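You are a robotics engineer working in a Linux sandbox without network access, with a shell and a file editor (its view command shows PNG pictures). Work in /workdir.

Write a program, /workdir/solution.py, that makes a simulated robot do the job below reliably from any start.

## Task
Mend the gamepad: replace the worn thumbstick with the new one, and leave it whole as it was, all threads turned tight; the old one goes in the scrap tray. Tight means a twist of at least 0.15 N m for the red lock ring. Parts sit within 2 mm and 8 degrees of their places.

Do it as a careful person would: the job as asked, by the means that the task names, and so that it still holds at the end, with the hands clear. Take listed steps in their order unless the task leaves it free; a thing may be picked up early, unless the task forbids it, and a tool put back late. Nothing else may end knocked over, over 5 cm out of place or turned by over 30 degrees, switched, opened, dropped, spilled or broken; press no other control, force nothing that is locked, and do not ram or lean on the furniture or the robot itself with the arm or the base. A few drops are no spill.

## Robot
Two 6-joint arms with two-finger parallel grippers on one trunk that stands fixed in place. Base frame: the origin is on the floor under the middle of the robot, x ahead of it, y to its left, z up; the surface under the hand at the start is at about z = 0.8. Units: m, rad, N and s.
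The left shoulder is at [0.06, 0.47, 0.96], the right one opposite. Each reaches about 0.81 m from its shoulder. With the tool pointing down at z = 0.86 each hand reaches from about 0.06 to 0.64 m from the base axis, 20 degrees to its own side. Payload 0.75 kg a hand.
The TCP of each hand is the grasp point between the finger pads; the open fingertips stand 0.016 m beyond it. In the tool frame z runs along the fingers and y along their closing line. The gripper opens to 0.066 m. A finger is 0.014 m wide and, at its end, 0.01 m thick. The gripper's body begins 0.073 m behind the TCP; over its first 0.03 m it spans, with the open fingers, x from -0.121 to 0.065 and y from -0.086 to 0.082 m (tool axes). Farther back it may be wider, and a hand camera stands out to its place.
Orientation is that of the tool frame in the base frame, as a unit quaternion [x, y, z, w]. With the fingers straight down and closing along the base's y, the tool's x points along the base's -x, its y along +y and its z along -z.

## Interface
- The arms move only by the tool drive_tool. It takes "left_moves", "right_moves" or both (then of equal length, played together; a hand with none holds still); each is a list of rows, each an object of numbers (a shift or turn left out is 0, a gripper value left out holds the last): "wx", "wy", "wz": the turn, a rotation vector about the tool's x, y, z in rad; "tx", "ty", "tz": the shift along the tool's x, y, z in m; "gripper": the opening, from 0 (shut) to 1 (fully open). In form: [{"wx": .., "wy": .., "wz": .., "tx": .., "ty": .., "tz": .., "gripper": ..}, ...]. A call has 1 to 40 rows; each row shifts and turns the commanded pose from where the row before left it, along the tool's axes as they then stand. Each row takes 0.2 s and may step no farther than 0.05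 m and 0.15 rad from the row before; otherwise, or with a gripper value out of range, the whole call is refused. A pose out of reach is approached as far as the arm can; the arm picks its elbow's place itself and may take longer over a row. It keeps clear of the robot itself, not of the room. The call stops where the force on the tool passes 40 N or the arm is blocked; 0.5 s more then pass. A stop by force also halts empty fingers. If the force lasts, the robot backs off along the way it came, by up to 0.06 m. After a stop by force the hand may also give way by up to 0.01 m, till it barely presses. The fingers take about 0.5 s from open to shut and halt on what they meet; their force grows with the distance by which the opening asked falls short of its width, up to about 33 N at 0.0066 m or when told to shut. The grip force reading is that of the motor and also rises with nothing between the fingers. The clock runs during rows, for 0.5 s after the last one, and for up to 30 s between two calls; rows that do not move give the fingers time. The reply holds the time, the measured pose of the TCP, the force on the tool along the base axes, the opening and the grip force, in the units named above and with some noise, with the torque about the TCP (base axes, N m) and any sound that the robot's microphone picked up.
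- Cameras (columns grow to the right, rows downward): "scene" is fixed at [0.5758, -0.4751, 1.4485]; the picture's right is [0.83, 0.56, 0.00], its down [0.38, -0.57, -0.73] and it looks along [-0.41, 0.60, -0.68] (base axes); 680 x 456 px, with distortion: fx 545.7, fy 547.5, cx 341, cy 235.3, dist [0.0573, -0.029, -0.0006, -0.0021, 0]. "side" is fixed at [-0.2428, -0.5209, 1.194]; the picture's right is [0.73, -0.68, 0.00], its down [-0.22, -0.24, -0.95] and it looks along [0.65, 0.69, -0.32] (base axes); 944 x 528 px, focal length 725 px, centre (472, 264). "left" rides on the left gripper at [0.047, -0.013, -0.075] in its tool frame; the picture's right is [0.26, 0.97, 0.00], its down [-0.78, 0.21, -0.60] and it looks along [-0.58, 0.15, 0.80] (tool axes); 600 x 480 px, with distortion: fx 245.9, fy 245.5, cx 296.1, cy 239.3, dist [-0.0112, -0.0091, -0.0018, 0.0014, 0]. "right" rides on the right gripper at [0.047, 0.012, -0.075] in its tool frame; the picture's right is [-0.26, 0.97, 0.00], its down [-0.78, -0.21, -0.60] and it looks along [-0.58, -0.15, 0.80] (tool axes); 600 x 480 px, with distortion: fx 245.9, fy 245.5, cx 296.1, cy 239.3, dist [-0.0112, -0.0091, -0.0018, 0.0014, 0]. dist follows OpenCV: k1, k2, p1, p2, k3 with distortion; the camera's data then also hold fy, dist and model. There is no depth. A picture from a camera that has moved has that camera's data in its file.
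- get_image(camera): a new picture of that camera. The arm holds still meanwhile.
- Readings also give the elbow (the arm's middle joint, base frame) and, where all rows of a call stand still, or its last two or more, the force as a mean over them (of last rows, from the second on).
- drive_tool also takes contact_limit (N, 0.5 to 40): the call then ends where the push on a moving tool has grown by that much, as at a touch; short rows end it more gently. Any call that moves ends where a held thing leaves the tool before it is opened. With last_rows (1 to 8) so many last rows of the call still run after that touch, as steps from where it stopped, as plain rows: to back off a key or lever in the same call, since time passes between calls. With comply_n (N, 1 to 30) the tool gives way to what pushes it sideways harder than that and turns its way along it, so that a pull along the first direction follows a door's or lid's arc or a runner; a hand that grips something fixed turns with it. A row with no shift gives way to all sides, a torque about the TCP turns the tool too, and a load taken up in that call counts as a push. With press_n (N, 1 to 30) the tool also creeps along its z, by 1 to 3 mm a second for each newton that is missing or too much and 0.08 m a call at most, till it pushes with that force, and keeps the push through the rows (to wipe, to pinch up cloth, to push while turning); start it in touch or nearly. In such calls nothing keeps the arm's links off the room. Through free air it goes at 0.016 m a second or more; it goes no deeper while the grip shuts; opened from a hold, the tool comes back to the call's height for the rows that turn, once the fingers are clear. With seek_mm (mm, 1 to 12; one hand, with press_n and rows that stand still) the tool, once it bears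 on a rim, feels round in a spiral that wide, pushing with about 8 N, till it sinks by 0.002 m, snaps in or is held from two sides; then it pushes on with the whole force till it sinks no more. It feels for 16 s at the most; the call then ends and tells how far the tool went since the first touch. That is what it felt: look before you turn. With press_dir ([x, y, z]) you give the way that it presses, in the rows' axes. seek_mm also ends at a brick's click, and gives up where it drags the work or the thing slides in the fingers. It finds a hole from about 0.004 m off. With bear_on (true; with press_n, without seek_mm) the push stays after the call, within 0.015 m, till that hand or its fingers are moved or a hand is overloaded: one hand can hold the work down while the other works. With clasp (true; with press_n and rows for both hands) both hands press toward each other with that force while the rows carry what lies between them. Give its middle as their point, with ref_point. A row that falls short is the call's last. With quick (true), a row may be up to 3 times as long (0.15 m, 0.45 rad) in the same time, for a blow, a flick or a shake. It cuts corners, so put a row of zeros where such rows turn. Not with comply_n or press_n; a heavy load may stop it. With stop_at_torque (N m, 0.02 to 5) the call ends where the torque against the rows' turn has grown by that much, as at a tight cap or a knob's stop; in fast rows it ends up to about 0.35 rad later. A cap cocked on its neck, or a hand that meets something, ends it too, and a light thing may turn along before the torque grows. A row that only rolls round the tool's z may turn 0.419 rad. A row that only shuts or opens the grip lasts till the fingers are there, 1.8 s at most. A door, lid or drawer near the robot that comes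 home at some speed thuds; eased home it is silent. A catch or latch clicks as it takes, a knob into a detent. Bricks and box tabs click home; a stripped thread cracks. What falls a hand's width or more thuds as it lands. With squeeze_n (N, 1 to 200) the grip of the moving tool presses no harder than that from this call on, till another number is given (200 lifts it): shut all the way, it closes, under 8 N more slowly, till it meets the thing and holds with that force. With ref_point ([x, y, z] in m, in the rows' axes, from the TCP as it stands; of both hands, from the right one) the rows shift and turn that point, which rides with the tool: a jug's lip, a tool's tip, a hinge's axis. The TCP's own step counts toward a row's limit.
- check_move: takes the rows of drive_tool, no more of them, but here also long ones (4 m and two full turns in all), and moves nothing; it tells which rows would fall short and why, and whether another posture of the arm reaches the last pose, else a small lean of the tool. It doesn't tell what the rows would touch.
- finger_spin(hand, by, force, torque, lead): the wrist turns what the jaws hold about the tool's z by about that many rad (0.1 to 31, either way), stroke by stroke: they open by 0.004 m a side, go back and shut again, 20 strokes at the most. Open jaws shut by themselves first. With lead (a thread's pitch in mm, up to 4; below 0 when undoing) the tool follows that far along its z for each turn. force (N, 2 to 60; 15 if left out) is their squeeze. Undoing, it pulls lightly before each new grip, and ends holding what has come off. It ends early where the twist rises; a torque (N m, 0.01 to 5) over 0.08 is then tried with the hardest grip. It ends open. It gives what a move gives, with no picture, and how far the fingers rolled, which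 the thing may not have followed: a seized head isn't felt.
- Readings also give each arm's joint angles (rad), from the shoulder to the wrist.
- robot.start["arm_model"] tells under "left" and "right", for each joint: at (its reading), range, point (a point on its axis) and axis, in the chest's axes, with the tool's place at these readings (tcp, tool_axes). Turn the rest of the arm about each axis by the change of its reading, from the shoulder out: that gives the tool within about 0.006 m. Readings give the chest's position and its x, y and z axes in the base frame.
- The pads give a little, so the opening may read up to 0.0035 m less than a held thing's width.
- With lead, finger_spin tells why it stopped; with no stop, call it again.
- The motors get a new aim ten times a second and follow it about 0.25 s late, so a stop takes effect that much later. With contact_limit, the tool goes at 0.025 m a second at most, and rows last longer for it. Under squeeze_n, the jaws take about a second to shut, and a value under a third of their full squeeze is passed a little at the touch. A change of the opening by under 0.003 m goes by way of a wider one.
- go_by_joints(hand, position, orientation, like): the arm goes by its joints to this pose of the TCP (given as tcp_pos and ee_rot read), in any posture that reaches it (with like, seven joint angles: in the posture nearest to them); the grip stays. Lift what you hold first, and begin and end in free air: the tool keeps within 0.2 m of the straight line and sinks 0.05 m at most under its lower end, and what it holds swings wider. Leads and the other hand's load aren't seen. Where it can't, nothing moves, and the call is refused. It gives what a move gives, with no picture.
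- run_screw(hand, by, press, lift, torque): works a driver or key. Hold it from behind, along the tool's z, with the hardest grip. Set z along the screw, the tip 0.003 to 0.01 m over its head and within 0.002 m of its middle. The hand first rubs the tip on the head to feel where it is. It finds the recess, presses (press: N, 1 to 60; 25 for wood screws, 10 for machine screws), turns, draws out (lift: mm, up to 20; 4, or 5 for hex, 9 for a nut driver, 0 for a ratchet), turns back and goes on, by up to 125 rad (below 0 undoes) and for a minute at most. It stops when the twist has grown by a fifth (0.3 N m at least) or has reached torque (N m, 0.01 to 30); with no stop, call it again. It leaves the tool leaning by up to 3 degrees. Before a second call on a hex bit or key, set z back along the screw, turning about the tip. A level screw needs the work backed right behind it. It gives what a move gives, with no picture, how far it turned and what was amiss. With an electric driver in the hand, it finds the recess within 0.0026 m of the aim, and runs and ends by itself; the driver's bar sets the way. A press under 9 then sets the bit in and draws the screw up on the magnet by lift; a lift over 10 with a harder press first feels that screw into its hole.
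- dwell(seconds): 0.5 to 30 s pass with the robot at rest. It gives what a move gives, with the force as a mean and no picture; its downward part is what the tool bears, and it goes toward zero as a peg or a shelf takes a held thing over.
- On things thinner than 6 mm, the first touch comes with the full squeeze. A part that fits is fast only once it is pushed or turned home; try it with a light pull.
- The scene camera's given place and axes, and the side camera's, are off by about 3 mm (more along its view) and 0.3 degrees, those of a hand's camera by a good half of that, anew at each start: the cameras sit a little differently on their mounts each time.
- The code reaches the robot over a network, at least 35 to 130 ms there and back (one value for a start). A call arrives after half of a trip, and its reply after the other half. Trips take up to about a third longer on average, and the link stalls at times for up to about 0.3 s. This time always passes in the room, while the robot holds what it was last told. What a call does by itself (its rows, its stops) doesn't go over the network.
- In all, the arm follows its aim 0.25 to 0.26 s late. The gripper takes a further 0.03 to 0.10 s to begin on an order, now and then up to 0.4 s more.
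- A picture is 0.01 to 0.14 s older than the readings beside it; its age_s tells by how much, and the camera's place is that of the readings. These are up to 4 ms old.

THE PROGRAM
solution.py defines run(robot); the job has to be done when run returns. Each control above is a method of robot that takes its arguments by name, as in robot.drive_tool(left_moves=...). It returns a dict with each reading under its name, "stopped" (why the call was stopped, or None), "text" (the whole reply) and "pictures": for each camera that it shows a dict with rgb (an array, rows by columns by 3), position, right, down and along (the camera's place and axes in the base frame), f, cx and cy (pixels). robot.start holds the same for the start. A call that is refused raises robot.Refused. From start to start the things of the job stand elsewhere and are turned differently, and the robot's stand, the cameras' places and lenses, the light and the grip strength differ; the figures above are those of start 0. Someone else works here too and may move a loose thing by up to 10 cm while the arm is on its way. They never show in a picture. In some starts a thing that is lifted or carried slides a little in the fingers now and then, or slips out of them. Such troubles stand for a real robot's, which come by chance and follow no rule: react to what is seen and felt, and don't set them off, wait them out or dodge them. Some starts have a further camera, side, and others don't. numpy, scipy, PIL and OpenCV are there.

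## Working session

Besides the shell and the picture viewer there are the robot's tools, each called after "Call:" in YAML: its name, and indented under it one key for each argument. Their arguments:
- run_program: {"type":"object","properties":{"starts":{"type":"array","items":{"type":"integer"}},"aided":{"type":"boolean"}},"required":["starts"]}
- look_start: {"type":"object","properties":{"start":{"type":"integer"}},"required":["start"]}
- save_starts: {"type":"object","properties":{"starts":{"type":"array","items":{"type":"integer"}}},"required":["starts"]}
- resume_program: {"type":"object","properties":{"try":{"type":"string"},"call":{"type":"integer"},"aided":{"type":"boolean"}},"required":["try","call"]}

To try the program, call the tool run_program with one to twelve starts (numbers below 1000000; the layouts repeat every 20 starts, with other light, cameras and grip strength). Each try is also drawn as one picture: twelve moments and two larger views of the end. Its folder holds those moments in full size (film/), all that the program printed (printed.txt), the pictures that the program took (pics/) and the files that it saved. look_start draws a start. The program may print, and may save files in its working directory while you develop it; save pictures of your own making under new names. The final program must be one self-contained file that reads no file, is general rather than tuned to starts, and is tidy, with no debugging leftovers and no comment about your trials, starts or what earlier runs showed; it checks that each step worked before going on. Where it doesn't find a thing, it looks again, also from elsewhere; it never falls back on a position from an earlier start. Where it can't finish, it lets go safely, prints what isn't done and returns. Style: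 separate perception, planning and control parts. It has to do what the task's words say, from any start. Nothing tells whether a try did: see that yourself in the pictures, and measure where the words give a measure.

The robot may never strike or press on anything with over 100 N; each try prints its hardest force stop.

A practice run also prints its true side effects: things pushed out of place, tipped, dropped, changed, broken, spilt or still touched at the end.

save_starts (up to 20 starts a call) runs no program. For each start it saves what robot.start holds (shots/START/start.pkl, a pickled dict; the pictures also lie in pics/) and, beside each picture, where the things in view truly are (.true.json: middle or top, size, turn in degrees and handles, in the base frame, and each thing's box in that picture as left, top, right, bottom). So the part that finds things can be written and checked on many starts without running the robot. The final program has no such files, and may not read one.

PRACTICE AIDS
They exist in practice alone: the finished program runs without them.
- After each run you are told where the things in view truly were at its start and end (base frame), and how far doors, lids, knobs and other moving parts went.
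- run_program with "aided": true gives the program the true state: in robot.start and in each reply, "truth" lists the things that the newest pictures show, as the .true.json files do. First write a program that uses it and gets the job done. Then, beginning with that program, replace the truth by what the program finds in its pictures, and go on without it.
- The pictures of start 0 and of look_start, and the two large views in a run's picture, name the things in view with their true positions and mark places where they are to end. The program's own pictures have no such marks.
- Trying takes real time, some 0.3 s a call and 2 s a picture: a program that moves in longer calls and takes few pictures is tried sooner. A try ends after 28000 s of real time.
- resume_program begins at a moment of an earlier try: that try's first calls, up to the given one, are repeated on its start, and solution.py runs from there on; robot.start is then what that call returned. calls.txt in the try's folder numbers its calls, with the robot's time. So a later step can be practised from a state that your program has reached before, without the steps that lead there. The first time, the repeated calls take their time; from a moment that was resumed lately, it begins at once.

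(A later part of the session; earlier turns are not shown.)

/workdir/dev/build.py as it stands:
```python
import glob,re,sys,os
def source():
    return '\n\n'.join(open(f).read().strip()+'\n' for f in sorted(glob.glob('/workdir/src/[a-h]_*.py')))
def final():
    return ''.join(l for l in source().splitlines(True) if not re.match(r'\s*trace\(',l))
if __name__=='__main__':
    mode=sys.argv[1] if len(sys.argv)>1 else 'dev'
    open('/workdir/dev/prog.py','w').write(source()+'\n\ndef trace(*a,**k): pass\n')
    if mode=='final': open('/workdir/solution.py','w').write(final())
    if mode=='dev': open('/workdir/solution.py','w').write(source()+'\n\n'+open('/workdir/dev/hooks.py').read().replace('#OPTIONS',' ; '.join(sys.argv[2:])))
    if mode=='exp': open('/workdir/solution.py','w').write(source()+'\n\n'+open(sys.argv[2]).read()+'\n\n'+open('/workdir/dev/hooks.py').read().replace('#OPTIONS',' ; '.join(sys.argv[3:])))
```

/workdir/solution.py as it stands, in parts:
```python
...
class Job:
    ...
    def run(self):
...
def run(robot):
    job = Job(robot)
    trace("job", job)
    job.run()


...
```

```bash
cd /workdir; cat src/d_planning.py
```

```text
# ======================================================================================
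# Planning
# ======================================================================================

JOINTS = [0, 1, 3, 4, 5, 6]       # the readings of the joints that move
FULL_OPENING = 66.3
DOWN = OVER                       # the tool with its fingers straight down
FINGERTIP, CAMERA = np.array([[3.5, 0.0, 16.0], [47.0, 0.0, -75.0]])      # in the tool frame
SPARE = 13.0                      # how much wider than a thing the fingers are opened
LEAST_BEND, FIRM_BEND = 0.25, 0.5  # of the elbow: for any move, and for close work
LINK_MASSES = np.array([0, 0.5, 1.0, 0.3, 0.5, 0.6, 0.3])   # rough shares, at the joints and the tool
STAND_EDGE = np.array([170.0, 840.0])                       # x and z of the robot's own stand, in its base frame
HAND_BALLS, HAND_RADII = [(-21, 3, -110), (-8, 0, -40)], np.array([100, 65])    # what the robot keeps off its stand


def skin(boxes, spacing):
    """Points all over the faces of boxes given as (x0, x1, y0, y1, z0, z1)."""
    points = []
    for limits in np.reshape(boxes, (-1, 3, 2)):
        grid = lattice(*[np.linspace(low, high, int((high - low) / spacing) + 2) for low, high in limits])
        points.append(grid[((grid == limits[:, 0]) | (grid == limits[:, 1])).any(-1)])
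    return np.vstack(points)


PALM = skin([(-36, 36, -76, 76, -102, -72), (-112, -30, -25, 25, -138, -85),
             (30, 65, -28, 28, -95, -68), (-35, 35, -35, 35, -215, -100)], 18)
FINGER = np.vstack([skin([(-2, 9, 0, 4, 11, 16), (-5, 11, 0, 7, 3, 11), (-8, 13, 0, 11, -6, 3)], 5),
                    skin([(-12, 16, 0, 16, -16, -6), (-18, 19, 0, 22, -28, -16), (-27, 33, 0, 25, -72, -28)], 12)])


def hand_points(opening):
    finger = FINGER + (0, opening / 2, 0)
    return np.vstack([PALM, finger, finger * (1, -1, 1)])


class Linkage:
    """An arm's ideal chain, as the motors read it, and a calibration of where it truly is."""

    # Likely sizes of the errors: the base's pose, the joints' zeros, their sag, the tool's place.
    ERRORS = np.r_[8, 8, 4, 0.002, 0.002, 0.01, [0.03] * 3, [0.06] * 3, 1e-6, 2e-5, 3e-5, 1e-4, 1e-4, 1e-6, 2, 2, 2]

    def __init__(self, start, side):
        model = start["arm_model"][side]
        at, point = np.array(model["at"])[JOINTS], 1e3 * np.array(model["point"])[JOINTS]
        self.root = from_axes(start["chest position"], start["chest axes"]) @ frame(point[1])
        self.limits = np.array(model["range"])[JOINTS]
        self.sense = np.sign(model["axis"][0][2])
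        self.upper = (point[2] - point[1]) @ (turn(Z, self.sense * at[0]) @ turn(Y, at[1]))[:3, :3]
        self.fore, self.hand = norm(point[4] - point[2]), norm(1e3 * np.array(model["tcp"]) - point[4])
        self.base, self.errors = np.eye(4), np.zeros(len(self.ERRORS))

    def links(self, q):
        """The frames of the six joints and of the tool, in the robot's base frame."""
        steps = (turn(Z, self.sense * q[..., 0]), turn(Y, q[..., 1]), frame(self.upper) @ turn(Y, q[..., 2]),
                 frame(self.fore * UP) @ turn(Z, self.sense * q[..., 3]), turn(Y, q[..., 4]),
                 turn(Z, self.sense * q[..., 5]), frame(self.hand * UP))
        frames = [self.root]
        for step in steps:
            frames.append(frames[-1] @ step)
        return np.stack(frames[1:], -3)

    def axes(self, links):
        return np.stack([links[..., j, :3, Y] if j in (1, 2, 4) else self.sense * links[..., j, :3, Z]
                         for j in range(6)], -2)

    def jacobian(self, q):
        links = self.links(q)
        axes = self.axes(links)
        return np.vstack([np.cross(axes, links[6, :3, 3] - links[:6, :3, 3]).T, axes.T])

    def read_pose(self, q):
        return self.links(q)[..., 6, :, :]

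    def read_joints(self, pose, q):
        """Coarsely read joint angles, sharpened with the pose that was read beside them."""
        own, weights = self.read_pose(q), np.repeat([1e-2, 1.0], 3)
        miss = np.r_[pose[:3, 3] - own[:3, 3], untwist(pose @ inv(own))[3:]] * weights
        slopes = self.jacobian(q) * weights[:, None]
        return q + np.linalg.solve(slopes.T @ slopes + np.eye(6), slopes.T @ miss)

    def slack(self, q):
        """How far the true joints lie from their readings: a fixed part and sag under the weight."""
        links = self.links(q)
        levers = links[..., None, :, :3, 3] - links[..., :6, None, :3, 3]
        moments = (levers * np.triu(np.tile(LINK_MASSES, (6, 1)))[..., None]).sum(-2)
        return self.errors[6:12] + self.errors[12:18] * (self.axes(links) * np.cross(UP, moments)).sum(-1)

    def true_links(self, q):
        links = twist(self.errors) @ self.base @ self.links(q + self.slack(q))
        links[..., 6, :, :] = links[..., 6, :, :] @ frame(self.errors[18:])
        return links

    def pose(self, q):
        """Where the tool truly is in the world."""
        return self.true_links(q)[..., 6, :, :]

    def solve(self, pose):
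        """The readings at which the tool has a world pose, with the elbow up and the wrist unflipped."""
        local = inv(twist(self.errors) @ self.base @ self.root) @ pose @ frame(-self.errors[18:])
        wrist = place(local, -self.hand * UP)
        upper, crook = norm(self.upper), np.arctan2(self.upper[0], self.upper[2])
        cosine = ((wrist ** 2).sum(-1) - upper ** 2 - self.fore ** 2) / (2 * upper * self.fore)
        bend = np.arccos(np.clip(cosine, -1, 0.99))
        swing = np.arctan2(wrist[..., 1], wrist[..., 0])
        pitch = np.arctan2(norm(wrist[..., :2], axis=-1), wrist[..., 2]) - crook \
            - np.arctan2(self.fore * np.sin(bend), upper + self.fore * np.cos(bend))
        rest = turn(Y, -pitch - bend - crook) @ turn(Z, -swing) @ local
        forearm = self.sense * np.arctan2(rest[..., 1, 2], rest[..., 0, 2])
        roll = self.sense * np.arctan2(rest[..., 2, 1], -rest[..., 2, 0])
        q = np.stack([self.sense * swing, pitch, bend + crook, forearm, slant(rest), roll], -1)
        return q - self.slack(q - self.slack(q - self.errors[6:12]))

    def strain(self, pose, least_bend=LEAST_BEND):
        """How awkward the posture at a pose is; infinite out of reach, at the stand or with the elbow too straight."""
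        q = self.solve(pose)
        margin = np.minimum(q - self.limits[:, 0], self.limits[:, 1] - q).min(-1)
        bend = q[..., 2] + min(0, self.errors[8]) - np.arctan2(self.upper[0], self.upper[2])
        balls = place(self.read_pose(q), HAND_BALLS)
        off_stand = norm(np.maximum(0, balls[..., ::2] - STAND_EDGE), axis=-1) > HAND_RADII
        cost = 20 * np.maximum(0, 0.8 - bend) ** 2 + np.maximum(0, 0.5 - q[..., 4]) + np.maximum(0, 0.4 - margin) \
            + 0.2 * np.maximum(0, abs(q[..., 3]) - 1.2)
        return np.where((margin > 0.12) & (bend > least_bend) & (q[..., 4] > 0.25) & off_stand.all(-1), cost, np.inf)

    def surface(self, q, points):
        """World points on the hand, given in the tool frame, and along the underside of the forearm."""
        links = self.true_links(q)
        share = np.linspace(0, 1, 12)[:, None]
        forearm = links[..., 2, None, :3, 3] * (1 - share) + links[..., 4, None, :3, 3] * share - 40 * UP
        return np.concatenate([place(links[..., 6, :, :], points), forearm], -2)

    def calibrate(self, sightings):
        """Fits the errors to pairs of readings and tool poses seen against the gamepad."""
        q, seen = (np.array(column) for column in zip(*sightings))
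        corners = box((-45, 45), (-75, 75), (15, 45))

        def misses(scaled):
            self.errors = scaled * self.ERRORS
            return np.r_[(place(self.pose(q) @ inv(seen), corners) - corners).ravel() / 0.8, scaled]

        self.errors = least_squares(misses, self.errors / self.ERRORS).x * self.ERRORS


def tool_poses(point, leans=(0, 12, 24, 36, 48, 60, 70), ways=12):
    """Tool poses at a point, leaning every way and turned every way about the fingers."""
    lean, way, spin = np.array([(lean * DEG, way, spin) for lean in leans
                                for way in circle(ways if lean else 1) for spin in circle(12)]).T
    return frame(point) @ turn(Z, way) @ turn(Y, lean) @ turn(Z, spin - way) @ DOWN


def lean_of(pose):
    return np.pi - slant(pose)


# Poses of the tool in a thing's own frame, their costs, and the width of what lies between the fingers.
Grips = namedtuple("Grips", "poses costs width")


def upright_grips(width, spins, tip_height):
    """Grips from straight above, with the wrist on the thing's axis."""
    return Grips(frame((tip_height + FINGERTIP[2]) * UP) @ turn(Z, np.array(spins)) @ DOWN, np.zeros(len(spins)), width)


def leaning_grips(width, spins, leans, level, beyond, cost, lift=0.0):
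    """Grips that lean either way about the closing line, with the fingertips so far beyond a level of the thing's axis.

    The lift keeps the corner of a leaning finger from dipping under that level.
    """
    lean, spin = lattice(np.union1d(leans, np.negative(leans)) * DEG, spins).reshape(-1, 2).T
    aims = frame((level + lift * abs(np.sin(2 * lean)))[:, None] * UP)
    poses = aims @ turn(Z, spin) @ turn(Y, lean) @ DOWN @ frame(beyond * UP - FINGERTIP)
    return Grips(poses, cost + 0.5 * abs(lean), width)


def joined(*grips):
    poses, costs, widths = zip(*grips)
    return Grips(np.concatenate(poses), np.concatenate(costs), widths[0])


def seen_from_aside(grips):
    """The same grips, dearer where the hand's camera would look along the thing's axis and see only its top."""
    sight_lines = grips.poses[:, :3, :3] @ (CAMERA - FINGERTIP)
    off_axis = np.arctan2(norm(sight_lines[:, :2], axis=1), sight_lines[:, 2])
    return grips._replace(costs=grips.costs + np.maximum(0, 1 - off_axis / 0.6))


def rim_grips(holes, radius, height):
    """Pinches with one finger in a hole of a flat thing and one outside it; each hole's y points to the outer wall."""
    pinches = leaning_grips(RIM_WIDTH, circle(2), (0, 20, 38), height - SHEET / 2, 4.5, 3.0)
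    on_rim = frame((0, radius - RIM_WIDTH / 2, 0)) @ pinches.poses
    return joined(*[pinches._replace(poses=hole @ on_rim) for hole in holes])


def from_beneath(grips, height):
    """The same grips for a flat thing of a height that lies upside down."""
    return grips._replace(poses=frame(height * UP) @ OVER @ grips.poses)


def righting_places(thing, places, costs):
    """For the best of some places, poses on edge from which a flat thing topples there the right way up.

    The hand has to lean far over for them, so it may need the thing a little off the table. Failing
    that, the thing can be laid there upside down again.
    """
    best, lifts = np.argsort(costs)[:150], np.array([0, 10, 20, 30])
    edge = frame((0, thing.points[:, Y].min(), 0))
    on_edge = frame(lifts[:, None] * UP)[:, None] @ places[best] @ edge @ turn(X, 68 * DEG) @ inv(edge)
    flat = places[best] @ frame(thing.middle) @ OVER @ frame(-thing.middle)
    spins = turn(Z, circle(2 if thing.period > 1 else 12))
    poses = np.concatenate([on_edge, [flat]])[:, :, None] @ spins
    return poses.reshape(-1, 4, 4), np.repeat(costs[best] + np.r_[lifts / 10, 12][:, None], len(spins))


def repeats(poses, earlier):
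    """For each pose of the tool, how many earlier ones put the fingers in much the same place."""
    earlier = np.reshape(earlier, (-1, 4, 4))
    near = norm(place(poses, FINGERTIP)[:, None] - place(earlier, FINGERTIP), axis=-1) < 7
    return (near & (abs(poses[:, :3, Y] @ earlier[:, :3, Y].T) > 0.94)).sum(1)


def tray_places(stick):
    """Poses of a stick on the middle of the tray's floor, and their costs."""
    stances = tool_poses((0, 0, 0), (0, 20, 40, 55)) @ DOWN @ frame(-stick.middle)
    lowest = place(stances, stick.points)[..., 2].min(-1)
    return frame((TRAY_FLOOR - lowest)[:, None] * UP) @ stances, 0.5 * slant(stances)


def holding_stances(points):
    """Poses of the shut hand, leaning well over, in which its fingertips rest on one of the points."""
    stances = tool_poses((0, 0, 0), (30, 36, 42, 48, 55), 24) @ frame(-FINGERTIP)
    lowest = place(stances, hand_points(0))[..., 2].min(-1)
    stances = (frame(-0.5 * lowest[:, None] * UP) @ stances)[lowest > -8]
    return (frame(points)[:, None] @ stances).reshape(-1, 4, 4)


def crowding(pose, opening, helpers, least):
    """Costs for poses of a helper's shut hand that come near a hand at a pose, or on its way up from there."""
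    points = place(np.array([pose, raised(pose, 25)]), hand_points(opening)).reshape(-1, 3)
    gaps = cKDTree(points).query(place(helpers, hand_points(0)), distance_upper_bound=35)[0].min(-1)
    return np.where(gaps > least, np.maximum(0, 32 - gaps) / 6, np.inf)


class Room:
    """What stands on the table, as heights over a grid, and the distance to it from any point."""

    STEP = 3.0
    LOW, HIGH = np.array([-270.0, -450.0, 0.0]), np.array([330.0, 420.0, 180.0])
    TALL, SHORT = 126.0, 42.0         # heights assumed for things whose shape is not known

    def __init__(self):
        self.axes = [np.arange(low, high, self.STEP) for low, high in zip(self.LOW, self.HIGH)]
        self.floor = lattice(*self.axes[:2], [0.0])[:, :, 0]
        self.unknown = np.full(self.floor.shape[:2], self.TALL)
        self.bare = np.zeros(self.unknown.shape, bool)
        self.furnish([])

    def cells(self, points):
        index = np.round((points - self.LOW) / self.STEP).astype(int)
        return tuple(np.clip(index[..., i], 0, len(axis) - 1) for i, axis in enumerate(self.axes))

    def heights(self, bodies):
        """The top of the bodies over each cell, found by looking down from far above."""
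        tops, far = np.zeros(self.unknown.shape), 1e6
        for solids, pose in bodies:
            for solid in solids:
                rows, columns = self.cells(place(pose, solid.points))[:2]
                patch = np.s_[rows.min():rows.max() + 1, columns.min():columns.max() + 1]
                rays = (self.floor[patch].reshape(-1, 3) / far - UP) @ pose[:3, :3]
                depth = solid.depth(place(inv(pose), far * UP), rays).reshape(tops[patch].shape)
                tops[patch] = np.maximum(tops[patch], far - depth)
        return tops

    def chart(self, bare, bodies, height):
        """Notes the bare table; whatever else is on it, besides the bodies, is given a height."""
        table = cv2.fillConvexPoly(np.zeros(bare.shape, np.uint8), cv2.convexHull(cv2.findNonZero(np.uint8(bare))), 1)
        known = ndimage.binary_dilation(self.heights(bodies) > 0, iterations=4)
        clutter = ndimage.binary_opening(ndimage.binary_erosion(table, iterations=5) & ~bare & ~known, np.ones((3, 3)))
        self.unknown = height * clutter
        self.bare = ndimage.binary_erosion(table, iterations=9) & ~clutter

    def furnish(self, bodies):
        self.tops = np.maximum(self.unknown, self.heights(bodies))
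        self.field = self.STEP * ndimage.distance_transform_edt(self.axes[2] + self.STEP / 2 > self.tops[..., None])

    def distance(self, points):
        """The distance of points from the things on the table; the table itself is not counted."""
        return self.field[self.cells(points)] - self.STEP / 2 + np.maximum(0, points[..., 2] - self.HIGH[2])

    def free_places(self, thing):
        """Poses in which a thing can rest on bare table, and costs that favour room near the gamepad."""
        space = self.STEP * ndimage.distance_transform_edt(self.bare & (self.tops == 0))
        stances = (turn(Z, circle(8))[:, None] @ thing.rests).reshape(-1, 4, 4)
        near = (space > 20) & (norm(self.floor[..., :2] - WELL, axis=-1) < 240)
        poses = (frame(self.floor[::5, ::5][near[::5, ::5]])[:, None] @ stances).reshape(-1, 4, 4)
        gaps = space[self.cells(place(poses, thing.bulk[::5]))[:2]].min(-1)
        costs = norm(poses[:, :2, 3] - WELL, axis=1) / 300 + np.maximum(0, 30 - gaps) / 15
        return poses[gaps > 10], costs[gaps > 10]
```

```bash
cd /workdir; cat src/e_control.py; cat src/b_shapes.py | sed -n 100,218p
```

```text
# ======================================================================================
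# Control
# ======================================================================================

JOINT_STIFFNESS = 1e3 * np.array([43, 265, 227, 10.4, 37, 10.4])    # N mm / rad
LEADS = 1e-3 * np.array([[-3, -28.5, -15.5, -2.5, -1.5, -2.5],      # how far the aim leads a joint that moves backward
                         [3, -1.5, 1.5, 2.5, 6.5, 2.5]])            # and one that moves forward
FINE_JOINTS = np.array([1, 1, 0.04, 0.3, 1, 0])      # their shares in small moves; the elbow is too jerky
ROLL = np.eye(6)[5]
SQUEEZE = 30.0
BLADES = {side: finger_solids(side) for side in (1, -1)}
OTHER_HAND = shut_hand_solids()


def as_rows(poses):
    """Rows for drive_tool that lead through the poses, each short enough to be accepted."""
    rows = []
    for here, there in zip(poses, poses[1:]):
        step = untwist(inv(here) @ there)
        count = int(max(norm(step[:3]) / 48, norm(step[3:]) / 0.147)) + 1
        for k in range(count):
            part = untwist(inv(twist(step * k / count)) @ twist(step * (k + 1) / count))
            rows.append(dict(zip(("tx", "ty", "tz", "wx", "wy", "wz"), map(float, part * np.repeat([1e-3, 1], 3)))))
    return rows


def camera_pose(picture):
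    return from_axes(picture["position"], [picture["right"], picture["down"], picture["along"]])


class Arm:
    """Moves one arm in the world frame, making up for its soft and sticky joints."""

    def __init__(self, rig, side):
        start = rig.robot.start
        self.rig, self.side, self.linkage = rig, side, Linkage(start, side)
        self.outward = 1 if side == "left" else -1          # the arm's own side, along y
        self.read(start)
        self.command, self.in_step = self.q, False          # the joints' aim, and whether it is known exactly
        self.leads = LEADS.copy()
        self.thing, self.held = None, np.eye(4)             # what the hand carries, and its pose in the hand
        self.width = 0.0                                    # the opening at which it was gripped
        self.gains = 1.0                                    # its camera's white balance
        self.mount = self.fit_mount(start["pictures"][side])

    # ---- readings and pictures

    def read(self, reply):
        rotation = Rotation.from_quat(reply[self.side + "_ee_rot"]).as_matrix()
        pose = frame(1e3 * np.array(reply[self.side + "_tcp_pos"]), rotation)
        self.q = self.linkage.read_joints(pose, np.array(reply[self.side + "_joint angles"])[JOINTS])
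        self.opening = 1e3 * reply[self.side + "_opening"]
        self.torque = -pose[:3, Z] @ reply[self.side + "_torque"]     # of the wrist's motor, in N m

    @property
    def pose(self):
        return self.linkage.pose(self.q)

    @property
    def wrist(self):
        return self.linkage.sense * self.q[5]

    def wrist_at(self, pose):
        return self.linkage.sense * self.linkage.solve(pose)[..., 5]

    @property
    def slipped(self):
        """Whether the fingers have shut past the thing that they should hold."""
        return self.thing is not None and self.opening < self.width - 5

    def fingers(self):
        return [(solids, frame((0, side * self.opening / 2, 0))) for side, solids in BLADES.items()]

    def fit_mount(self, picture):
        """The camera's true place on the hand, found from the outlines of the fingers."""
        given = inv(self.linkage.read_pose(self.q)) @ camera_pose(picture)
        blades = [solid.shifted(pose[:3, 3]) for solids, pose in self.fingers() for solid in solids]
        found = fit([View(picture, given)], blades, np.eye(4), (2, 2, 2, 0.003, 0.003, 0.003), pivot=given, reach=12)
        return inv(found.pose) @ given

    def photograph(self):
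        picture = self.rig.robot.get_image(camera=self.side)["pictures"][self.side]
        view = View(picture, self.pose @ self.mount, self.gains)
        other = self.rig.other(self)
        view.add_fingers([(solids, inv(self.mount) @ pose) for solids, pose in self.fingers()]
                         + [(OTHER_HAND, inv(view.pose) @ other.pose)] * (other.opening < 5))
        trace("view", view, self)
        return view

    # ---- motion

    def play(self, rows, **options):
        try:
            reply = self.rig.robot.drive_tool(**{self.side + "_moves": rows}, **options)
        except self.rig.robot.Refused as reason:
            raise Trouble(f"a move was refused: {reason}")
        self.rig.take_in(reply)
        reason = reply["stopped"] or next((line for line in reply["text"].splitlines() if "out of reach" in line), None)
        if reason:
            self.command, self.in_step = self.rolled(1e3 * self.torque / JOINT_STIFFNESS[5]) + self.leads.mean(0), False
            trace("move", self, 0, reason, self.q)
            raise Stopped(reason)

    def get_in_step(self):
        """Sets the aim outright to where the arm is; rows only shift it."""
        command = self.q + self.leads.mean(0)
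        pose = self.linkage.read_pose(command)
        with suppress(self.rig.robot.Refused):
            self.rig.take_in(self.rig.robot.go_by_joints(
                hand=self.side, position=(pose[:3, 3] / 1e3).tolist(), like=np.insert(command, 2, 0).tolist(),
                orientation=Rotation.from_matrix(pose[:3, :3]).as_quat().tolist()))
            trace("note", "in step", self.side, 1e3 * (command - self.command), 1e3 * (command - self.q))
            self.command, self.in_step = command, True

    def follow(self, path, force=None, **options):
        """Leads the joints along a path, running ahead of them by what their friction takes.

        In free air the aim comes to rest at the end. With a force (N, upward) it keeps pushing.
        """
        path = np.array(path)
        if force:
            ramp = np.linspace(0, 1, len(path) + 1)[1:, None] ** 2
            path += ramp * force * self.linkage.jacobian(path[-1])[Z] / JOINT_STIFFNESS
        middle, half = self.leads.mean(0), np.ptp(self.leads, axis=0) / 2
        commands, way = [self.command], np.zeros(6)
        for q, step in zip(path, np.diff(path, axis=0, prepend=[self.q])):
            way = np.clip(way + step / 2e-3, -1, 1)
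            commands.append(q + middle + half * way)
        if force is None:
            commands += [commands[-1], path[-1] + middle]
        rows = as_rows(self.linkage.read_pose(np.array(commands)))
        for first in range(0, len(rows), 40):
            self.play(rows[first:first + 40], **options)
            trace("move", self, force, "", path[-1])
        self.command = commands[-1]
        if force is None:
            self.leads += 0.4 * np.clip(path[-1] - self.q, -4e-3, 4e-3) * np.array([way < -0.6, way > 0.6])
            self.leads = np.clip(np.sort(self.leads, 0), LEADS - 0.015, LEADS + 0.015)

    def line(self, pose, force=None, pace=12.0):
        """Moves straight to a pose, by pace mm a row."""
        here = self.pose
        step = untwist(inv(here) @ pose)
        count = int(max(norm(step[:3]) / pace, norm(step[3:]) / 0.12)) + 1
        path = self.linkage.solve(np.array([here @ twist(step * (k + 1) / count) for k in range(count)]))
        self.follow(np.unwrap(np.vstack([self.q, path]), axis=0)[1:], force)

    @property
    def tip(self):
        """The point that is aimed with: the foot of what the hand carries, or else its fingertips."""
        return self.held[:3, 3] if self.thing else FINGERTIP

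    def miss(self, pose):
        """The way from the tip to where a pose of the tool puts it."""
        return place(pose, self.tip) - place(self.pose, self.tip)

    def slopes(self):
        """How the tip moves with each joint."""
        links = self.linkage.true_links(self.q)
        return np.cross(self.linkage.axes(links), place(links[6], self.tip) - links[:6, :3, 3])

    @property
    def arc(self):
        """The tip's way per millimetre of rise by the shoulder alone, which is surer than a plumb line."""
        return self.slopes()[1] / self.slopes()[1, Z]

    def aside(self, pose):
        """The miss that is left once the shoulder has made up the height."""
        return self.miss(pose) - self.arc * self.miss(pose)[Z]

    def nudge(self, shift, spin=0.0, force=None):
        """Shifts the tip by a few millimetres, at the cost of a slight tilt, and turns the wrist."""
        slopes = self.slopes()
        shares, step = slopes * FINE_JOINTS[:, None], spin * self.linkage.sense * ROLL
        step = step + shares @ np.linalg.solve(slopes.T @ shares + 300 * np.eye(3), shift - step @ slopes)
        self.follow([self.q + step], force)

    def settle(self, pose, within=0.6, pace=12.0):
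        """Moves straight to a pose in free air and corrects until the tool is there; height counts less."""
        for _ in range(7):
            miss, (*tilt, spin) = self.miss(pose), untwist(inv(self.pose) @ pose)[3:]
            if abs(miss[Z]) < within + 0.6:
                miss = self.aside(pose)
            if norm(miss) > 4.5 or norm(tilt) > 0.035 or abs(spin) > 0.1:
                self.line(pose, pace=pace)
                if norm(self.miss(pose)) > 18:
                    self.relax()
                    raise Awkward(f"something blocks the {self.side} hand")
            elif norm(miss) > within or abs(spin) > within / 30:
                self.nudge(miss, spin)
            else:
                break

    def steer(self, pose, way=-1, by_shoulder=False):
        """Feels its way down (or up, with way 1) to a pose in short steps; tells whether it got there."""
        stalls, patience = 0, 6 + abs(self.miss(pose)[Z]) / 4
        while way * self.miss(pose)[Z] > 0.8 and stalls < 4 and patience > 0:
            miss = self.miss(pose)
            step = np.clip(miss, -2.5, 2.5)
            self.nudge(self.arc * step[Z] if by_shoulder else step, force=way * stalls)
            stalls = stalls + 1 if way * (miss[Z] - self.miss(pose)[Z]) < 0.6 else 0
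            patience -= stalls > 0
        arrived = way * self.miss(pose)[Z] <= 0.8
        self.relax()
        return arrived

    def relax(self):
        """Takes the aim back to where the arm is, so that it neither pushes nor creeps."""
        self.follow([self.q], force=0)

    def press(self, pose, force):
        """Comes down on something at a pose and raises the push step by step; ends early at a sound."""
        self.settle(raised(pose, 5), 0.8)
        heard = self.rig.heard
        self.steer(raised(pose, -1))
        for push in np.r_[np.arange(4, force, 4), force, force]:
            if self.rig.heard == heard:
                self.line(raised(pose, -self.miss(pose)[Z]), force=-push)

    def rolled(self, angle):
        """The joints with the wrist turned on; a positive angle is clockwise, seen from the wrist."""
        return self.q + angle * self.linkage.sense * ROLL

    def roll(self, angle, force=None, **options):
        self.follow(self.rolled(np.linspace(0, angle, int(abs(angle) / 0.14) + 2)[1:, None]), force, **options)

    def rolls_freely(self, angle, force):
        """Turns the wrist, but stops where the twist rises; tells whether it went all the way."""
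        try:
            self.roll(angle, force, stop_at_torque=0.12)
        except Stopped as reason:
            if "torque" in str(reason):
                return False
            raise
        return True

    def wring(self, wanted):
        """Turns on in small steps until the torque is over the wanted one twice running; tells whether it was."""
        for aim in self.wrist + 0.018 * np.arange(1, 31):
            before = self.torque
            self.follow([self.rolled(aim - self.wrist)], force=-2)
            trace("note", "twist", self.torque, (aim - self.wrist) * JOINT_STIFFNESS[5] / 1e3)
            if min(before, self.torque) > wanted:
                return True
        return False

    def set_opening(self, width):
        if width == 0 or abs(min(width, FULL_OPENING) - self.opening) > 1.5:
            self.play([{"gripper": float(np.clip(width / FULL_OPENING, 0, 1))}, {"tz": 0.0}], squeeze_n=SQUEEZE)
            trace("move", self, 0, "", self.q)

    def grip(self, thing, width):
        self.set_opening(0)
        if abs(self.opening - width + 1) > 4:
            raise Trouble(f"the fingers shut to {self.opening:.0f} mm on the {thing.name}, not to {width:.0f}")
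        self.thing, self.held, self.width = thing, inv(self.pose) @ thing.pose, min(self.opening, width - 1)

    def release(self, spare=SPARE):
        self.relax()
        if self.thing:
            self.thing.pose, self.thing = self.pose @ self.held, None
        self.set_opening(self.opening + spare)

    # ---- clearance and travel

    def gaps(self, q, opening, load=np.zeros((0, 3)), alone=False):
        """How near postures come to things on the table or, unless alone, to the other arm, and to the table itself.

        The farther a point of the hand is from the fingertips, the more room it is allowed.
        """
        hand, other = hand_points(opening), self.rig.other(self)
        points = self.linkage.surface(q, np.vstack([load, hand]))
        allowance = np.full(points.shape[-2], 10.0)
        allowance[:len(load) + len(hand)] = np.r_[np.zeros(len(load)), np.clip((FINGERTIP[2] - hand[:, 2]) / 6, 0, 10)]
        apart = self.rig.room.distance(points)
        if not alone:
            taken = cKDTree(other.linkage.surface(other.q, hand_points(other.opening)))
            apart = np.minimum(apart, taken.query(points, distance_upper_bound=45)[0] - 4)
        return (apart - allowance).min(-1), (points[..., 2] - allowance).min(-1)

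    def clearance(self, q, alone=False):
        """The room left on a way with the load; the table counts as if low things stood all over it."""
        load = place(self.held, self.thing.bulk) if self.thing else np.zeros((0, 3))
        gap, height = self.gaps(q, self.opening, load, alone)
        return min(gap.min(), height.min() - 30)

    def effort(self, poses, least_bend=LEAST_BEND):
        """Costs of poses for their lean and the arm's posture; infinite where they can't be reached from above."""
        costs, upright = np.full(poses.shape[:-2], np.inf), lean_of(poses) < 80 * DEG
        poses = poses[upright]
        strain = np.maximum(self.linkage.strain(poses, least_bend), self.linkage.strain(raised(poses, 45)))
        costs[upright] = strain + 0.6 * lean_of(poses) ** 2
        return costs

    def detour(self, poses, start):
        """Costs of poses for how far the joints have to turn from another."""
        return 0.05 * abs(self.linkage.solve(poses) - self.linkage.solve(start)).max(-1)

    def tightness(self, poses, opening, least, alone):
        """Costs of poses for a lack of room; infinite where it is under the least by more than the rig's leeway."""
        gap, height = self.gaps(self.linkage.solve(poses), opening, alone=alone)
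        short = np.maximum(0, np.maximum(least - gap, -height))
        return np.where(short <= self.rig.leeway, np.maximum(0, least + 10 - gap) / 8 + 2 * short, np.inf)

    def rating(self, poses, opening, least, least_bend=LEAST_BEND, ceiling=np.inf):
        """Costs of poses for an arm that works alone; those over a ceiling are not worked out in full."""
        costs = self.effort(poses, least_bend)
        open_ = np.flatnonzero(costs < ceiling)
        for first in range(0, len(open_), 200):
            chunk = open_[first:first + 200]
            costs[chunk] += self.tightness(poses[chunk], opening, least, alone=True)
        return costs

    def cheapest(self, poses, costs, start, opening, least, least_bend=LEAST_BEND, alone=False):
        """The cost and the number of the best pose that is within reach and clear."""
        costs = costs + self.effort(poses, least_bend)
        order, best = np.argsort(costs), (np.inf, None)
        for chunk in np.array_split(order, len(order) // 60 + 1):
            if costs[chunk[0]] >= best[0]:
                break
            some = poses[chunk]
            totals = costs[chunk] + self.detour(some, start) + self.tightness(some, opening, least, alone)
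            best = min(best, (totals.min(), chunk[totals.argmin()]), key=lambda item: item[0])
        return best

    def choose(self, poses, costs, opening, least=0.0):
        number = self.cheapest(poses, costs, self.pose, opening, least)[1]
        if number is None:
            raise Awkward(f"the {self.side} arm has no clear way to the place")
        return number

    def above(self, pose, least=30):
        """The lowest pose straight over a given one from which the arm can travel."""
        for height in np.arange(least, least + 61, 6.0):
            if self.clearance(self.linkage.solve(raised(pose, height))) > 18:
                break
        return raised(pose, height)

    def rise(self):
        """Goes straight up into free air."""
        goal = self.above(self.pose, 0)
        for _ in range(3):
            if self.miss(goal)[Z] > 4:
                self.line(goal)

    def travel(self, pose):
        """Goes to a pose through free air by the joints, in an arc as high as it needs to be."""
        if self.clearance(self.q, alone=True) < 0:
            self.rise()
        if not self.in_step:
            self.get_in_step()
        goal, routes = self.linkage.solve(pose), []
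        pace = 20 if self.thing else 35
        count = int(max(abs(goal - self.q).max() / 0.125, norm(pose[:3, 3] - self.pose[:3, 3]) / pace)) + 2
        share = np.linspace(0, 1, 3 * count + 1)[1:, None]      # the way is checked in three places for each row
        wanted = min(20, self.clearance(self.q), self.clearance(goal)) - 3
        for arc in (0, 0.03, 0.06, 0.1, 0.2, 0.35, 0.5):
            even = share if arc == 0 else (1 - np.cos(np.pi * share)) / 2
            path = self.q + even * (goal - self.q) - arc * np.sin(np.pi * share) * np.eye(6)[1]
            routes.append((self.clearance(path), path[2::3]))
            if routes[-1][0] >= wanted:
                break
        self.follow(max(routes, key=lambda route: route[0])[1])

    @property
    def resting(self):
        return self.linkage.base @ frame(self.linkage.root[:3, 3] * (1, 0.85, 1) + (180, 0, 90)) @ DOWN

    @property
    def parked(self):
        return norm(self.miss(self.resting)) < 60

    def park(self):
        if not self.parked:
            self.travel(self.resting)


class Rig:
    """Both arms, the room they work in, and what the microphone has picked up."""

    def __init__(self, robot):
        self.robot, self.room, self.heard = robot, Room(), ""
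        self.leeway = 0.0         # how much of its safety margins a plan may give up
        self.left, self.right = self.arms = Arm(self, "left"), Arm(self, "right")

    def other(self, arm):
        return self.right if arm is self.left else self.left

    def holder(self, thing):
        return next((arm for arm in self.arms if arm.thing is thing), None)

    def take_in(self, reply):
        for arm in self.arms:
            arm.read(reply)
        self.heard += str(reply.get("heard") or "")

    @property
    def latched(self):
        """Whether the last sound of a catch was that of it snapping home."""
        return self.heard.rfind("snap") > self.heard.rfind("pop")
    pegs = [(-25.9, 89.1), (-25.9, -89.1), (22, 87.1), (22, -87.1), (-37.4, 0), (61.3, 16), (61.3, -16)]
    return [Solid(box((-59.75, 67.8), (-95.7, 95.7), (0, 4)), (70, 75, 85))] + \
        [Solid(loft([peg], [(5.9, 5), (5.9, 18)], 16), BLACK, 0.3) for peg in pegs]


def cover_solids():
    body = loft([(0, 25.91), (0, -25.91)], [(COVER_RADIUS, 0), (COVER_RADIUS, COVER_HEIGHT)], 48)
    return [Solid(body, DARK, holes=[(0, 26, 12.8), (0, -26, 12.8)])]


def ring_solids():
    return [Solid(loft([(0, 0)], [(RING_RADIUS, 0), (RING_RADIUS, RING_HEIGHT)], 48), RED, holes=[(0, 0, 10.5)])]


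def stick_solids(cap_colour):
    """From the foot up: plug (long along y), board, body, dome, stem and cap."""
    return [Solid(box((-1.89, 1.89), (-5.64, 5.64), (0, 7.5)), BLACK),
            Solid(box((-10.35, 10.35), (-10.35, 10.35), (7.5, 9.6)), GREEN),
            Solid(box((-10, 10), (-10, 10), (9.6, 21.4)), METAL, 0.5),
            Solid(loft([(0, 0)], [(9.76, 21.4), (9.76, 23.5), (3.6, 28.6)], 24), BLACK, 0.7),
            Solid(loft([(0, 0)], [(3.8, 28.6), (3.8, 33.3)], 12), BLACK, 0.5),
            Solid(loft([(0, 0)], [(CAP_RADIUS, 33.3), (CAP_RADIUS, 39.4), (8.7, STICK_HEIGHT)]), cap_colour)]


def tray_solids():
    return [Solid(loft(list(product((-28, 28), (-30.5, 30.5))), [(9, 0), (9, TRAY_HEIGHT)], 16), ORANGE)]


def block_solids():
    return [Solid(box((-25, 25), (-25, 25), (0, BLOCK_HEIGHT)), PINK)]


def card_solids():
    """The repair card: a board that leans back over its foot, and the props behind it."""
    board = np.vstack([box((-49, -47), (-90, 90), (0,)), box((8, 10), (-90, 90), (101,))])
    props = np.vstack([box((-45, 49), (-65, 65), (0,)), box((0,), (-65, 65), (80,))])
    return [Solid(board, WHITE), Solid(box((-49, 49), (-90, 90), (0, 1.5)), WHITE), Solid(props, SHADE, 0)]


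def finger_solids(side):
    """One finger in the tool frame with its pad at y = 0: the blade, and the root behind it."""
    blade = np.array([[8.44, 0.09, 16.21], [-1.29, -0.06, 15.81], [8.44, 1.75, 16.21], [-1.29, 1.6, 15.81],
                      [-23.02, 5.87, -45], [18.5, 1.7, -28], [17.27, 21.1, -28], [-13, 22, -28], [-23.02, 22, -45]])
    root = np.vstack([loft([(24, -45)], [(9, 0), (9, 23)], 12)[:, [0, 2, 1]], box((-27, 26), (-1, 25), (-75, -52)),
                      [[19.5, -0.5, -25], [18.3, 24, -25], [-17, -0.5, -28]]])
    return [Solid(blade * (1, side, 1), (25, 20, 15)), Solid(root * (1, side, 1), UNKNOWN, 0)]


def shut_hand_solids():
    """A roomy outline of the shut fingers, for masking them in the other hand's pictures."""
    return [Solid(np.vstack([box((-4, 11), (-5, 5), (18,)), box((-29, 30), (-27, 27), (-30, -75))]), UNKNOWN, 0)]


# A thing is spotted by a patch of a colour (or of lettering) that has a radius about its point mark and may lie at any
# of the levels. Stances are the ways in which the thing may be turned; span is how far off a spot may be. A thing of
# the same shape gives itself away by the colour unlike.
Cue = namedtuple("Cue", "mark colour radius levels stances span unlike", defaults=[None])


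class Thing:
    """A thing's shape, how to look for it and where it was last seen.

    A part of the gamepad also has its seat there and its ways of resting on a table. The period
    is the turn about its z after which it looks the same.
    """

    def __init__(self, name, solids, cue, seat=None, rests=(np.eye(4),), period=TURN):
        self.name, self.solids, self.cue, self.rests, self.period = name, solids, cue, np.array(rests), period
        self.points = np.vstack([solid.points for solid in solids])
        self.bulk = np.vstack([self.points, self.points[::3] * (0.5, 0.5, 1)])      # its corners and some inner points
        self.middle = (self.points.min(0) + self.points.max(0)) / 2
        self.seat = None if seat is None else frame(seat)
        self.pose, self.lost = np.eye(4), True

    @property
    def body(self):
        return self.solids, self.pose

    def seen_at(self, pose):
        """Takes on a pose found in a picture, turned as little as its looks allow."""
        spin = heading(inv(self.pose) @ pose)
        self.pose, self.lost = pose @ turn(Z, wrapped(spin, self.period) - spin), False

    def seated_solids(self):
        return [solid.shifted(self.seat[:3, 3]) for solid in self.solids]


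def tipped(axis, tilts, ways):
    """Stances tilted by so many degrees about an axis, and turned so many ways."""
    return [turn(Z, way) @ turn(axis, tilt * DEG) for tilt in tilts for way in circle(ways)]


def make_stick(name, cap_colour, mark, colour, unlike=None):
    stances = [*turn(Z, circle(24)[:6]), *tipped(Y, (25, 50, 70, 90), 18)]
    cue = Cue(mark * UP, colour, 10, np.arange(9.0, 64, 6), stances, (8, 8, 8), unlike)
    lying = frame((-STICK_HEIGHT / 2, 0, 10.35)) @ turn(Y, np.pi / 2) @ turn(Z, circle(4))
    return Thing(name, stick_solids(cap_colour), cue, (*WELL, STICK_SEAT), [np.eye(4), *lying])


def make_parts():
    """The cover, the lock ring, the worn stick and the new one."""
    level = turn(Z, circle(24)[:12])
    stances = [*level, *level @ OVER, *tipped(Y, (30, 55, 150), 16), *tipped(X, (25, 155), 16)]
    cover = Cue(COVER_HEIGHT * UP, DARK, 26, [11, 29], stances, (36, 36, 27))
    ring = Cue(RING_HEIGHT * UP, RED, 22, [8, 26], [np.eye(4), OVER, *tipped(Y, (30, 55, 75, 145), 10)], (12, 12, 30))
    return (Thing("cover", cover_solids(), cover, PAD_TOP * UP, period=np.pi),
            Thing("lock ring", ring_solids(), ring, (*WELL, RING_SEAT), period=DEG),
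            make_stick("worn thumbstick", GREY, 24, BLACK, unlike=BLUE),
            make_stick("new thumbstick", BLUE, 37, BLUE))


def make_furniture(cover):
    """The closed gamepad on its plate, the scrap tray, the spare part's block and the repair card."""
    whole = shell_solids() + cover.seated_solids() + fixture_solids()[:1]
    print_on_card = Cue(np.array([-20, 0, 50]), None, 60, [50], turn(Z, circle(24)), (27, 27, 0))
    return (Thing("gamepad", whole, Cue(0 * UP, WHITE, 60, [0], turn(Z, circle(18)), (200, 330, 0))),
            Thing("scrap tray", tray_solids(), Cue(12 * UP, ORANGE, 38, [12], turn(Z, circle(24)[:12]), (16, 16, 0))),
            Thing("block", block_solids(), Cue(12 * UP, PINK, 25, [12], turn(Z, circle(24)[:6]), (16, 16, 0))),
            Thing("repair card", card_solids(), print_on_card))
```

```bash
cd /workdir; diff -r src_051 src | head -150; python dev/build.py dev DROPS=1 "REPLAY='052_start307'" UPTO=9999 OFFLINE=True; cp solution.py /tmp/s307.py; python dev/build.py dev DROPS=1 "REPLAY='052_start302'" UPTO=9999 OFFLINE=True; cp solution.py /tmp/s302.py; cp dev/final_050.py solution.py; cd /tmp; (OMP_NUM_THREADS=1 timeout 500 python -c "import s307; s307.run(None)" > /tmp/o307.txt 2>&1 &) ; OMP_NUM_THREADS=1 timeout 500 python -c "import s302; s302.run(None)" > /tmp/o302.txt 2>&1; tail -30 /tmp/o302.txt; tail -30 /tmp/o307.txt
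```

```text
diff -r src_051/b_shapes.py src/b_shapes.py
21a22
> OVER = turn(Y, np.pi)     # turns a thing upside down
153,154c154,156
< # of the levels. Stances are the ways in which the thing may be turned; span is how far off a spot may be.
< Cue = namedtuple("Cue", "mark colour radius levels stances span")
---
> # of the levels. Stances are the ways in which the thing may be turned; span is how far off a spot may be. A thing of
> # the same shape gives itself away by the colour unlike.
> Cue = namedtuple("Cue", "mark colour radius levels stances span unlike", defaults=[None])
190c192
< def make_stick(name, cap_colour, mark, colour):
---
> def make_stick(name, cap_colour, mark, colour, unlike=None):
192c194
<     cue = Cue(mark * UP, colour, 10, np.arange(9.0, 64, 6), stances, (8, 8, 8))
---
>     cue = Cue(mark * UP, colour, 10, np.arange(9.0, 64, 6), stances, (8, 8, 8), unlike)
199c201,202
<     stances = [*turn(Z, circle(24)[:12]), *tipped(Y, (30, 55), 16), *tipped(X, (25,), 16)]
---
>     level = turn(Z, circle(24)[:12])
>     stances = [*level, *level @ OVER, *tipped(Y, (30, 55, 150), 16), *tipped(X, (25, 155), 16)]
201c204
<     ring = Cue(RING_HEIGHT * UP, RED, 22, [8, 26], [np.eye(4), *tipped(Y, (30, 55, 75), 10)], (12, 12, 30))
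---
>     ring = Cue(RING_HEIGHT * UP, RED, 22, [8, 26], [np.eye(4), OVER, *tipped(Y, (30, 55, 75, 145), 10)], (12, 12, 30))
204c207
<             make_stick("worn thumbstick", GREY, 24, BLACK),
---
>             make_stick("worn thumbstick", GREY, 24, BLACK, unlike=BLUE),
diff -r src_051/c_perception.py src/c_perception.py
286a287,296
> def doubt(views, thing, pose):
>     """What speaks against a pose that fits: the thing would sink into the table, or has the wrong colour."""
>     sunk = np.clip(-place(pose, thing.points)[:, Z].min() - 3, 0, 8) / 20
>     for view in views if thing.cue.unlike else ():
>         colours = view.soft[view.silhouette([(thing.solids, pose)]) & view.clear > 0]
>         if len(colours) and likeness(colours, thing.cue.unlike).mean() > 0.08:
>             return np.inf
>     return sunk
> 
> 
307,308c317,319
<             if score + found.quality > least and found.quality > SURE_FIT and found.count > min(4 * cue.radius, 100):
<                 best, least = found.pose, score + found.quality
---
>             merit = score + found.quality - doubt(showing, thing, found.pose)
>             if merit > least and found.quality > SURE_FIT and found.count > min(4 * cue.radius, 100):
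>                 best, least = found.pose, merit
diff -r src_051/d_planning.py src/d_planning.py
7c7
< DOWN = turn(Y, np.pi)             # the tool with its fingers straight down
---
> DOWN = OVER                       # the tool with its fingers straight down
190a191,210
> 
> 
> def from_beneath(grips, height):
>     """The same grips for a flat thing of a height that lies upside down."""
>     return grips._replace(poses=frame(height * UP) @ OVER @ grips.poses)
> 
> 
> def righting_places(thing, places, costs):
>     """For the best of some places, poses on edge from which a flat thing topples there the right way up.
> 
>     The hand has to lean far over for them, so it may need the thing a little off the table. Failing
>     that, the thing can be laid there upside down again.
>     """
>     best, lifts = np.argsort(costs)[:150], np.array([0, 10, 20, 30])
>     edge = frame((0, thing.points[:, Y].min(), 0))
>     on_edge = frame(lifts[:, None] * UP)[:, None] @ places[best] @ edge @ turn(X, 68 * DEG) @ inv(edge)
>     flat = places[best] @ frame(thing.middle) @ OVER @ frame(-thing.middle)
>     spins = turn(Z, circle(2 if thing.period > 1 else 12))
>     poses = np.concatenate([on_edge, [flat]])[:, :, None] @ spins
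>     return poses.reshape(-1, 4, 4), np.repeat(costs[best] + np.r_[lifts / 10, 12][:, None], len(spins))
diff -r src_051/f_bench.py src/f_bench.py
172c172
<         centre = thing.pose[:3, 3] * (1, 1, 0)
---
>         centre, thing.lost = thing.pose[:3, 3] * (1, 1, 0), True
diff -r src_051/g_skills.py src/g_skills.py
19a20
> OVERTURNED_COVER_GRIPS = from_beneath(COVER_GRIPS, COVER_HEIGHT)
23a25
> OVERTURNED_RING_GRIPS = from_beneath(leaning_grips(2 * RING_RADIUS, circle(12), (38,), 5.8, 2.5, 0.0), RING_HEIGHT)
41a44,48
>     def overturned(self, thing):
>         """Whether the cover or the ring lies upside down, or was picked up so."""
>         arm = self.rig.holder(thing)
>         return thing in (self.bench.cover, self.ring) and slant(DOWN @ arm.held if arm else thing.pose) > np.pi / 2
> 
43a51,52
>         if self.overturned(thing) and not to_seat:
>             return [OVERTURNED_RING_GRIPS if thing is self.ring else OVERTURNED_COVER_GRIPS]
270,271c279,282
<         """Lays a thing on a free part of the table."""
<         places, costs = self.table_places(thing)
---
>         """Lays a thing on a free part of the table; the cover and the ring the right way up."""
>         (places, costs), righting = self.table_places(thing), self.overturned(thing)
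>         if righting:
>             places, costs = righting_places(thing, places, costs)
275c286,290
<         self.bench.sight(arm, thing)
---
>         if righting:
>             arm.rise()
>             self.bench.seek(thing)
>         else:
>             self.bench.sight(arm, thing)
278a294,295
>         if self.overturned(thing):
>             raise Trouble(f"the {thing.name} lies upside down")
371  pic left
372    l [-11.4  14.6 221.8] h-60 l12 err [ 0.1 -1.5 -3.1]  F [ 1.8 -3.7 -0.2] op66.0 
373  pic left
374    l [ 26.2  -2.8 148.8] h-59 l12 err [0.7 0.2 2. ]  F [-0.2 -0.6  1.4] op66.0 
375  pic left
376    l [-73.2 302.1 256.6] h0 l1 err [ 0.1 -0.8  2.5]  F [-0.2  0.9 -0.9] op66.0 
377    r [ -2.1 -71.4 145.6] h-90 l12 err [-2.1 -0.2 -1.2]  F [-3.6 -8.2 -2.4] op65.7 
378  pic right
379    r [  25.1 -191.4  224.5] h-90 l12 err [ 1.2 -0.  -0.5]  F [ 1.3  1.5 -0.4] op65.7 
380  pic right
381    r [   0.1 -170.9  202.6] h-90 l0 err [ 0.1 -0.9  2.6]  F [0.9 2.  1.4] op65.7 
382  pic right
383    r [ -40.4 -156.1  224.1] h-30 l12 err [ 1.  -2.2 -0.9]  F [-1.8 -1.9 -2.4] op65.7 
384  pic right
384 find worn thumbstick 0.49 0.15 [145.4   4.3  11.7] h58.2 s102.5 243
384 find worn thumbstick 0.49 0.15 [110.9 -14.8  -1.5] h0.9 s52.5 262
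384 find worn thumbstick 0.47 0.14 [131.    5.3   7.4] h-94.8 s76.8 290
384 find worn thumbstick 0.49 0.12 [106.1 -15.6   2.8] h27.4 s74.7 217
384 find worn thumbstick 0.47 0.11 [135.7  -2.3   5.8] h-117.9 s61.5 292
384 find worn thumbstick 0.52 0.15 [141.8 -42.1   6. ] h107.6 s83.0 287
384 find worn thumbstick 0.49 0.10 [137.9 -33.4  -0.1] h122.2 s51.1 286
384 find worn thumbstick 0.50 0.12 [117.6 -22.4  -2.9] h23.8 s40.3 248
384 find worn thumbstick 0.49 0.13 [107.7  -5.5   4.5] h-21.1 s83.3 257
384 find worn thumbstick 0.55 0.11 [107.6   7.3   9.2] h-84.9 s89.1 243
384 find worn thumbstick 0.51 0.16 [134.3   2.3  10.2] h115.1 s97.5 291
384 find worn thumbstick 0.50 0.12 [113.9 -21.7   5.3] h-9.0 s79.3 257
384 find worn thumbstick 0.50 0.14 [123.5 -22.2   0.1] h47.5 s57.7 263
384 find worn thumbstick 0.50 0.12 [114.  -20.8   1. ] h9.8 s55.7 272
384 find worn thumbstick 0.49 0.14 [143.2  10.3  10.9] h77.1 s100.8 222
384 find worn thumbstick 0.48 0.14 [105.9 -12.1   3.1] h-2.3 s61.9 266
75    r [ -30.8 -120.9  103.4] h136 l53 err [0.9 0.5 0.9]  F [ 0.8  3.1 -0.3] op0.1 
76    r [ -83.9 -547.8  253.9] h-0 l1 err [-2.8 -2.5  4.3]  F [-1.8 -0.6 -2.3] op0.1 
77    l [ 1.6 -1.2 89.5] h90 l1 err [ 0.2  0.3 -1.7]  F [-0.8  0.3 -3. ] op51.1 
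78  pic left
78   fit cover 0.81 369 [ 1.8 -1.2 68.6] h0.1 s1.3 [ 0.   0.   0.  -0.1 -0.1  0. ]
79    l [52.7 -6.5 87.8] h90 l0 err [0.5 1.7 1.4]  F [ 0.4 -1.1  0.1] op51.1 
79 DROP cover [52.7 -6.2 66.8] h0.4 s0.8
80    l [51.9 -6.4 87.7] h90 l0 err [0. 0. 0.] push0 F [-4.   3.9 -0.6] op58.3 
81    l [52.9 -6.9 88. ] h90 l0 err [0. 0. 0.] push0 F [ 2.6 -2.4  0. ] op0.0 
remove cover: injected: the held thing left the tool
81 TROUBLE injected: the held thing left the tool
82    l [52.9 -6.9 88. ] h90 l0 err [0. 0. 0.] push0 F [ 1.5 -1.9  0.4] op0.0 
83    l [52.9 -6.9 88. ] h90 l0 err [0. 0. 0.] push0 F [ 0.7 -1.9 -0.8] op0.0 
84    l [53.2 -6.2 88. ] h90 l0 err [0. 0. 0.] push0 F [-0.4  1.3 -1. ] op8.0 
85    l [52.7 -6.5 87.8] h90 l0 err [0. 0. 0.] push0 F [ 2.5 -2.4  0.4] op65.9 
86    l [ 81.6  42.7 126.9] h-30 l24 err [ 0.2  0.1 -1. ]  F [ 4.3 -1.8  0.1] op65.9 
87  pic left
88    l [ 27.4 -21.2 136.7] h-30 l12 err [-0.3  0.1 -0.2]  F [-3.1  5.6 -0.6] op65.9 
89  pic left
90    l [ 52.7 -34.9 133.4] h59 l12 err [-0.3  0.9 -3.5]  F [-2.9  3.9 -2.1] op65.9 
91  pic left
91 find cover 0.45 0.18 [78.1  2.2 46.3] h-0.7 s9.3 681
91 find cover 0.88 0.99 [121.5  -6.6  10.6] h-172.7 s179.3 606
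91 plan cover left 12.65 51.68 [121.6  -6.5  20.2] h-82.7 s179.3
92 REPLAY DIFFERS at 92 drive_tool drive_tool
92    l [117.1  -5.8  78.3] h98 l18 err [-4.5  0.7 11.1]  F [ 0.3 -0.5 -1.5] op65.9 
93  pic left
93   fit cover 0.98 334 [121.2  -6.   11. ] h7.3 s179.6 [-0.2 -0.5 -0.4  0.   1.   0.1]
94    l [117.   -6.5  35.3] h98 l25 err [-4.1 -0.5 -7.2]  F [ 0.3  1.3 -0.6] op65.9 
95 REPLAY DIFFERS at 95 get_image drive_tool
```

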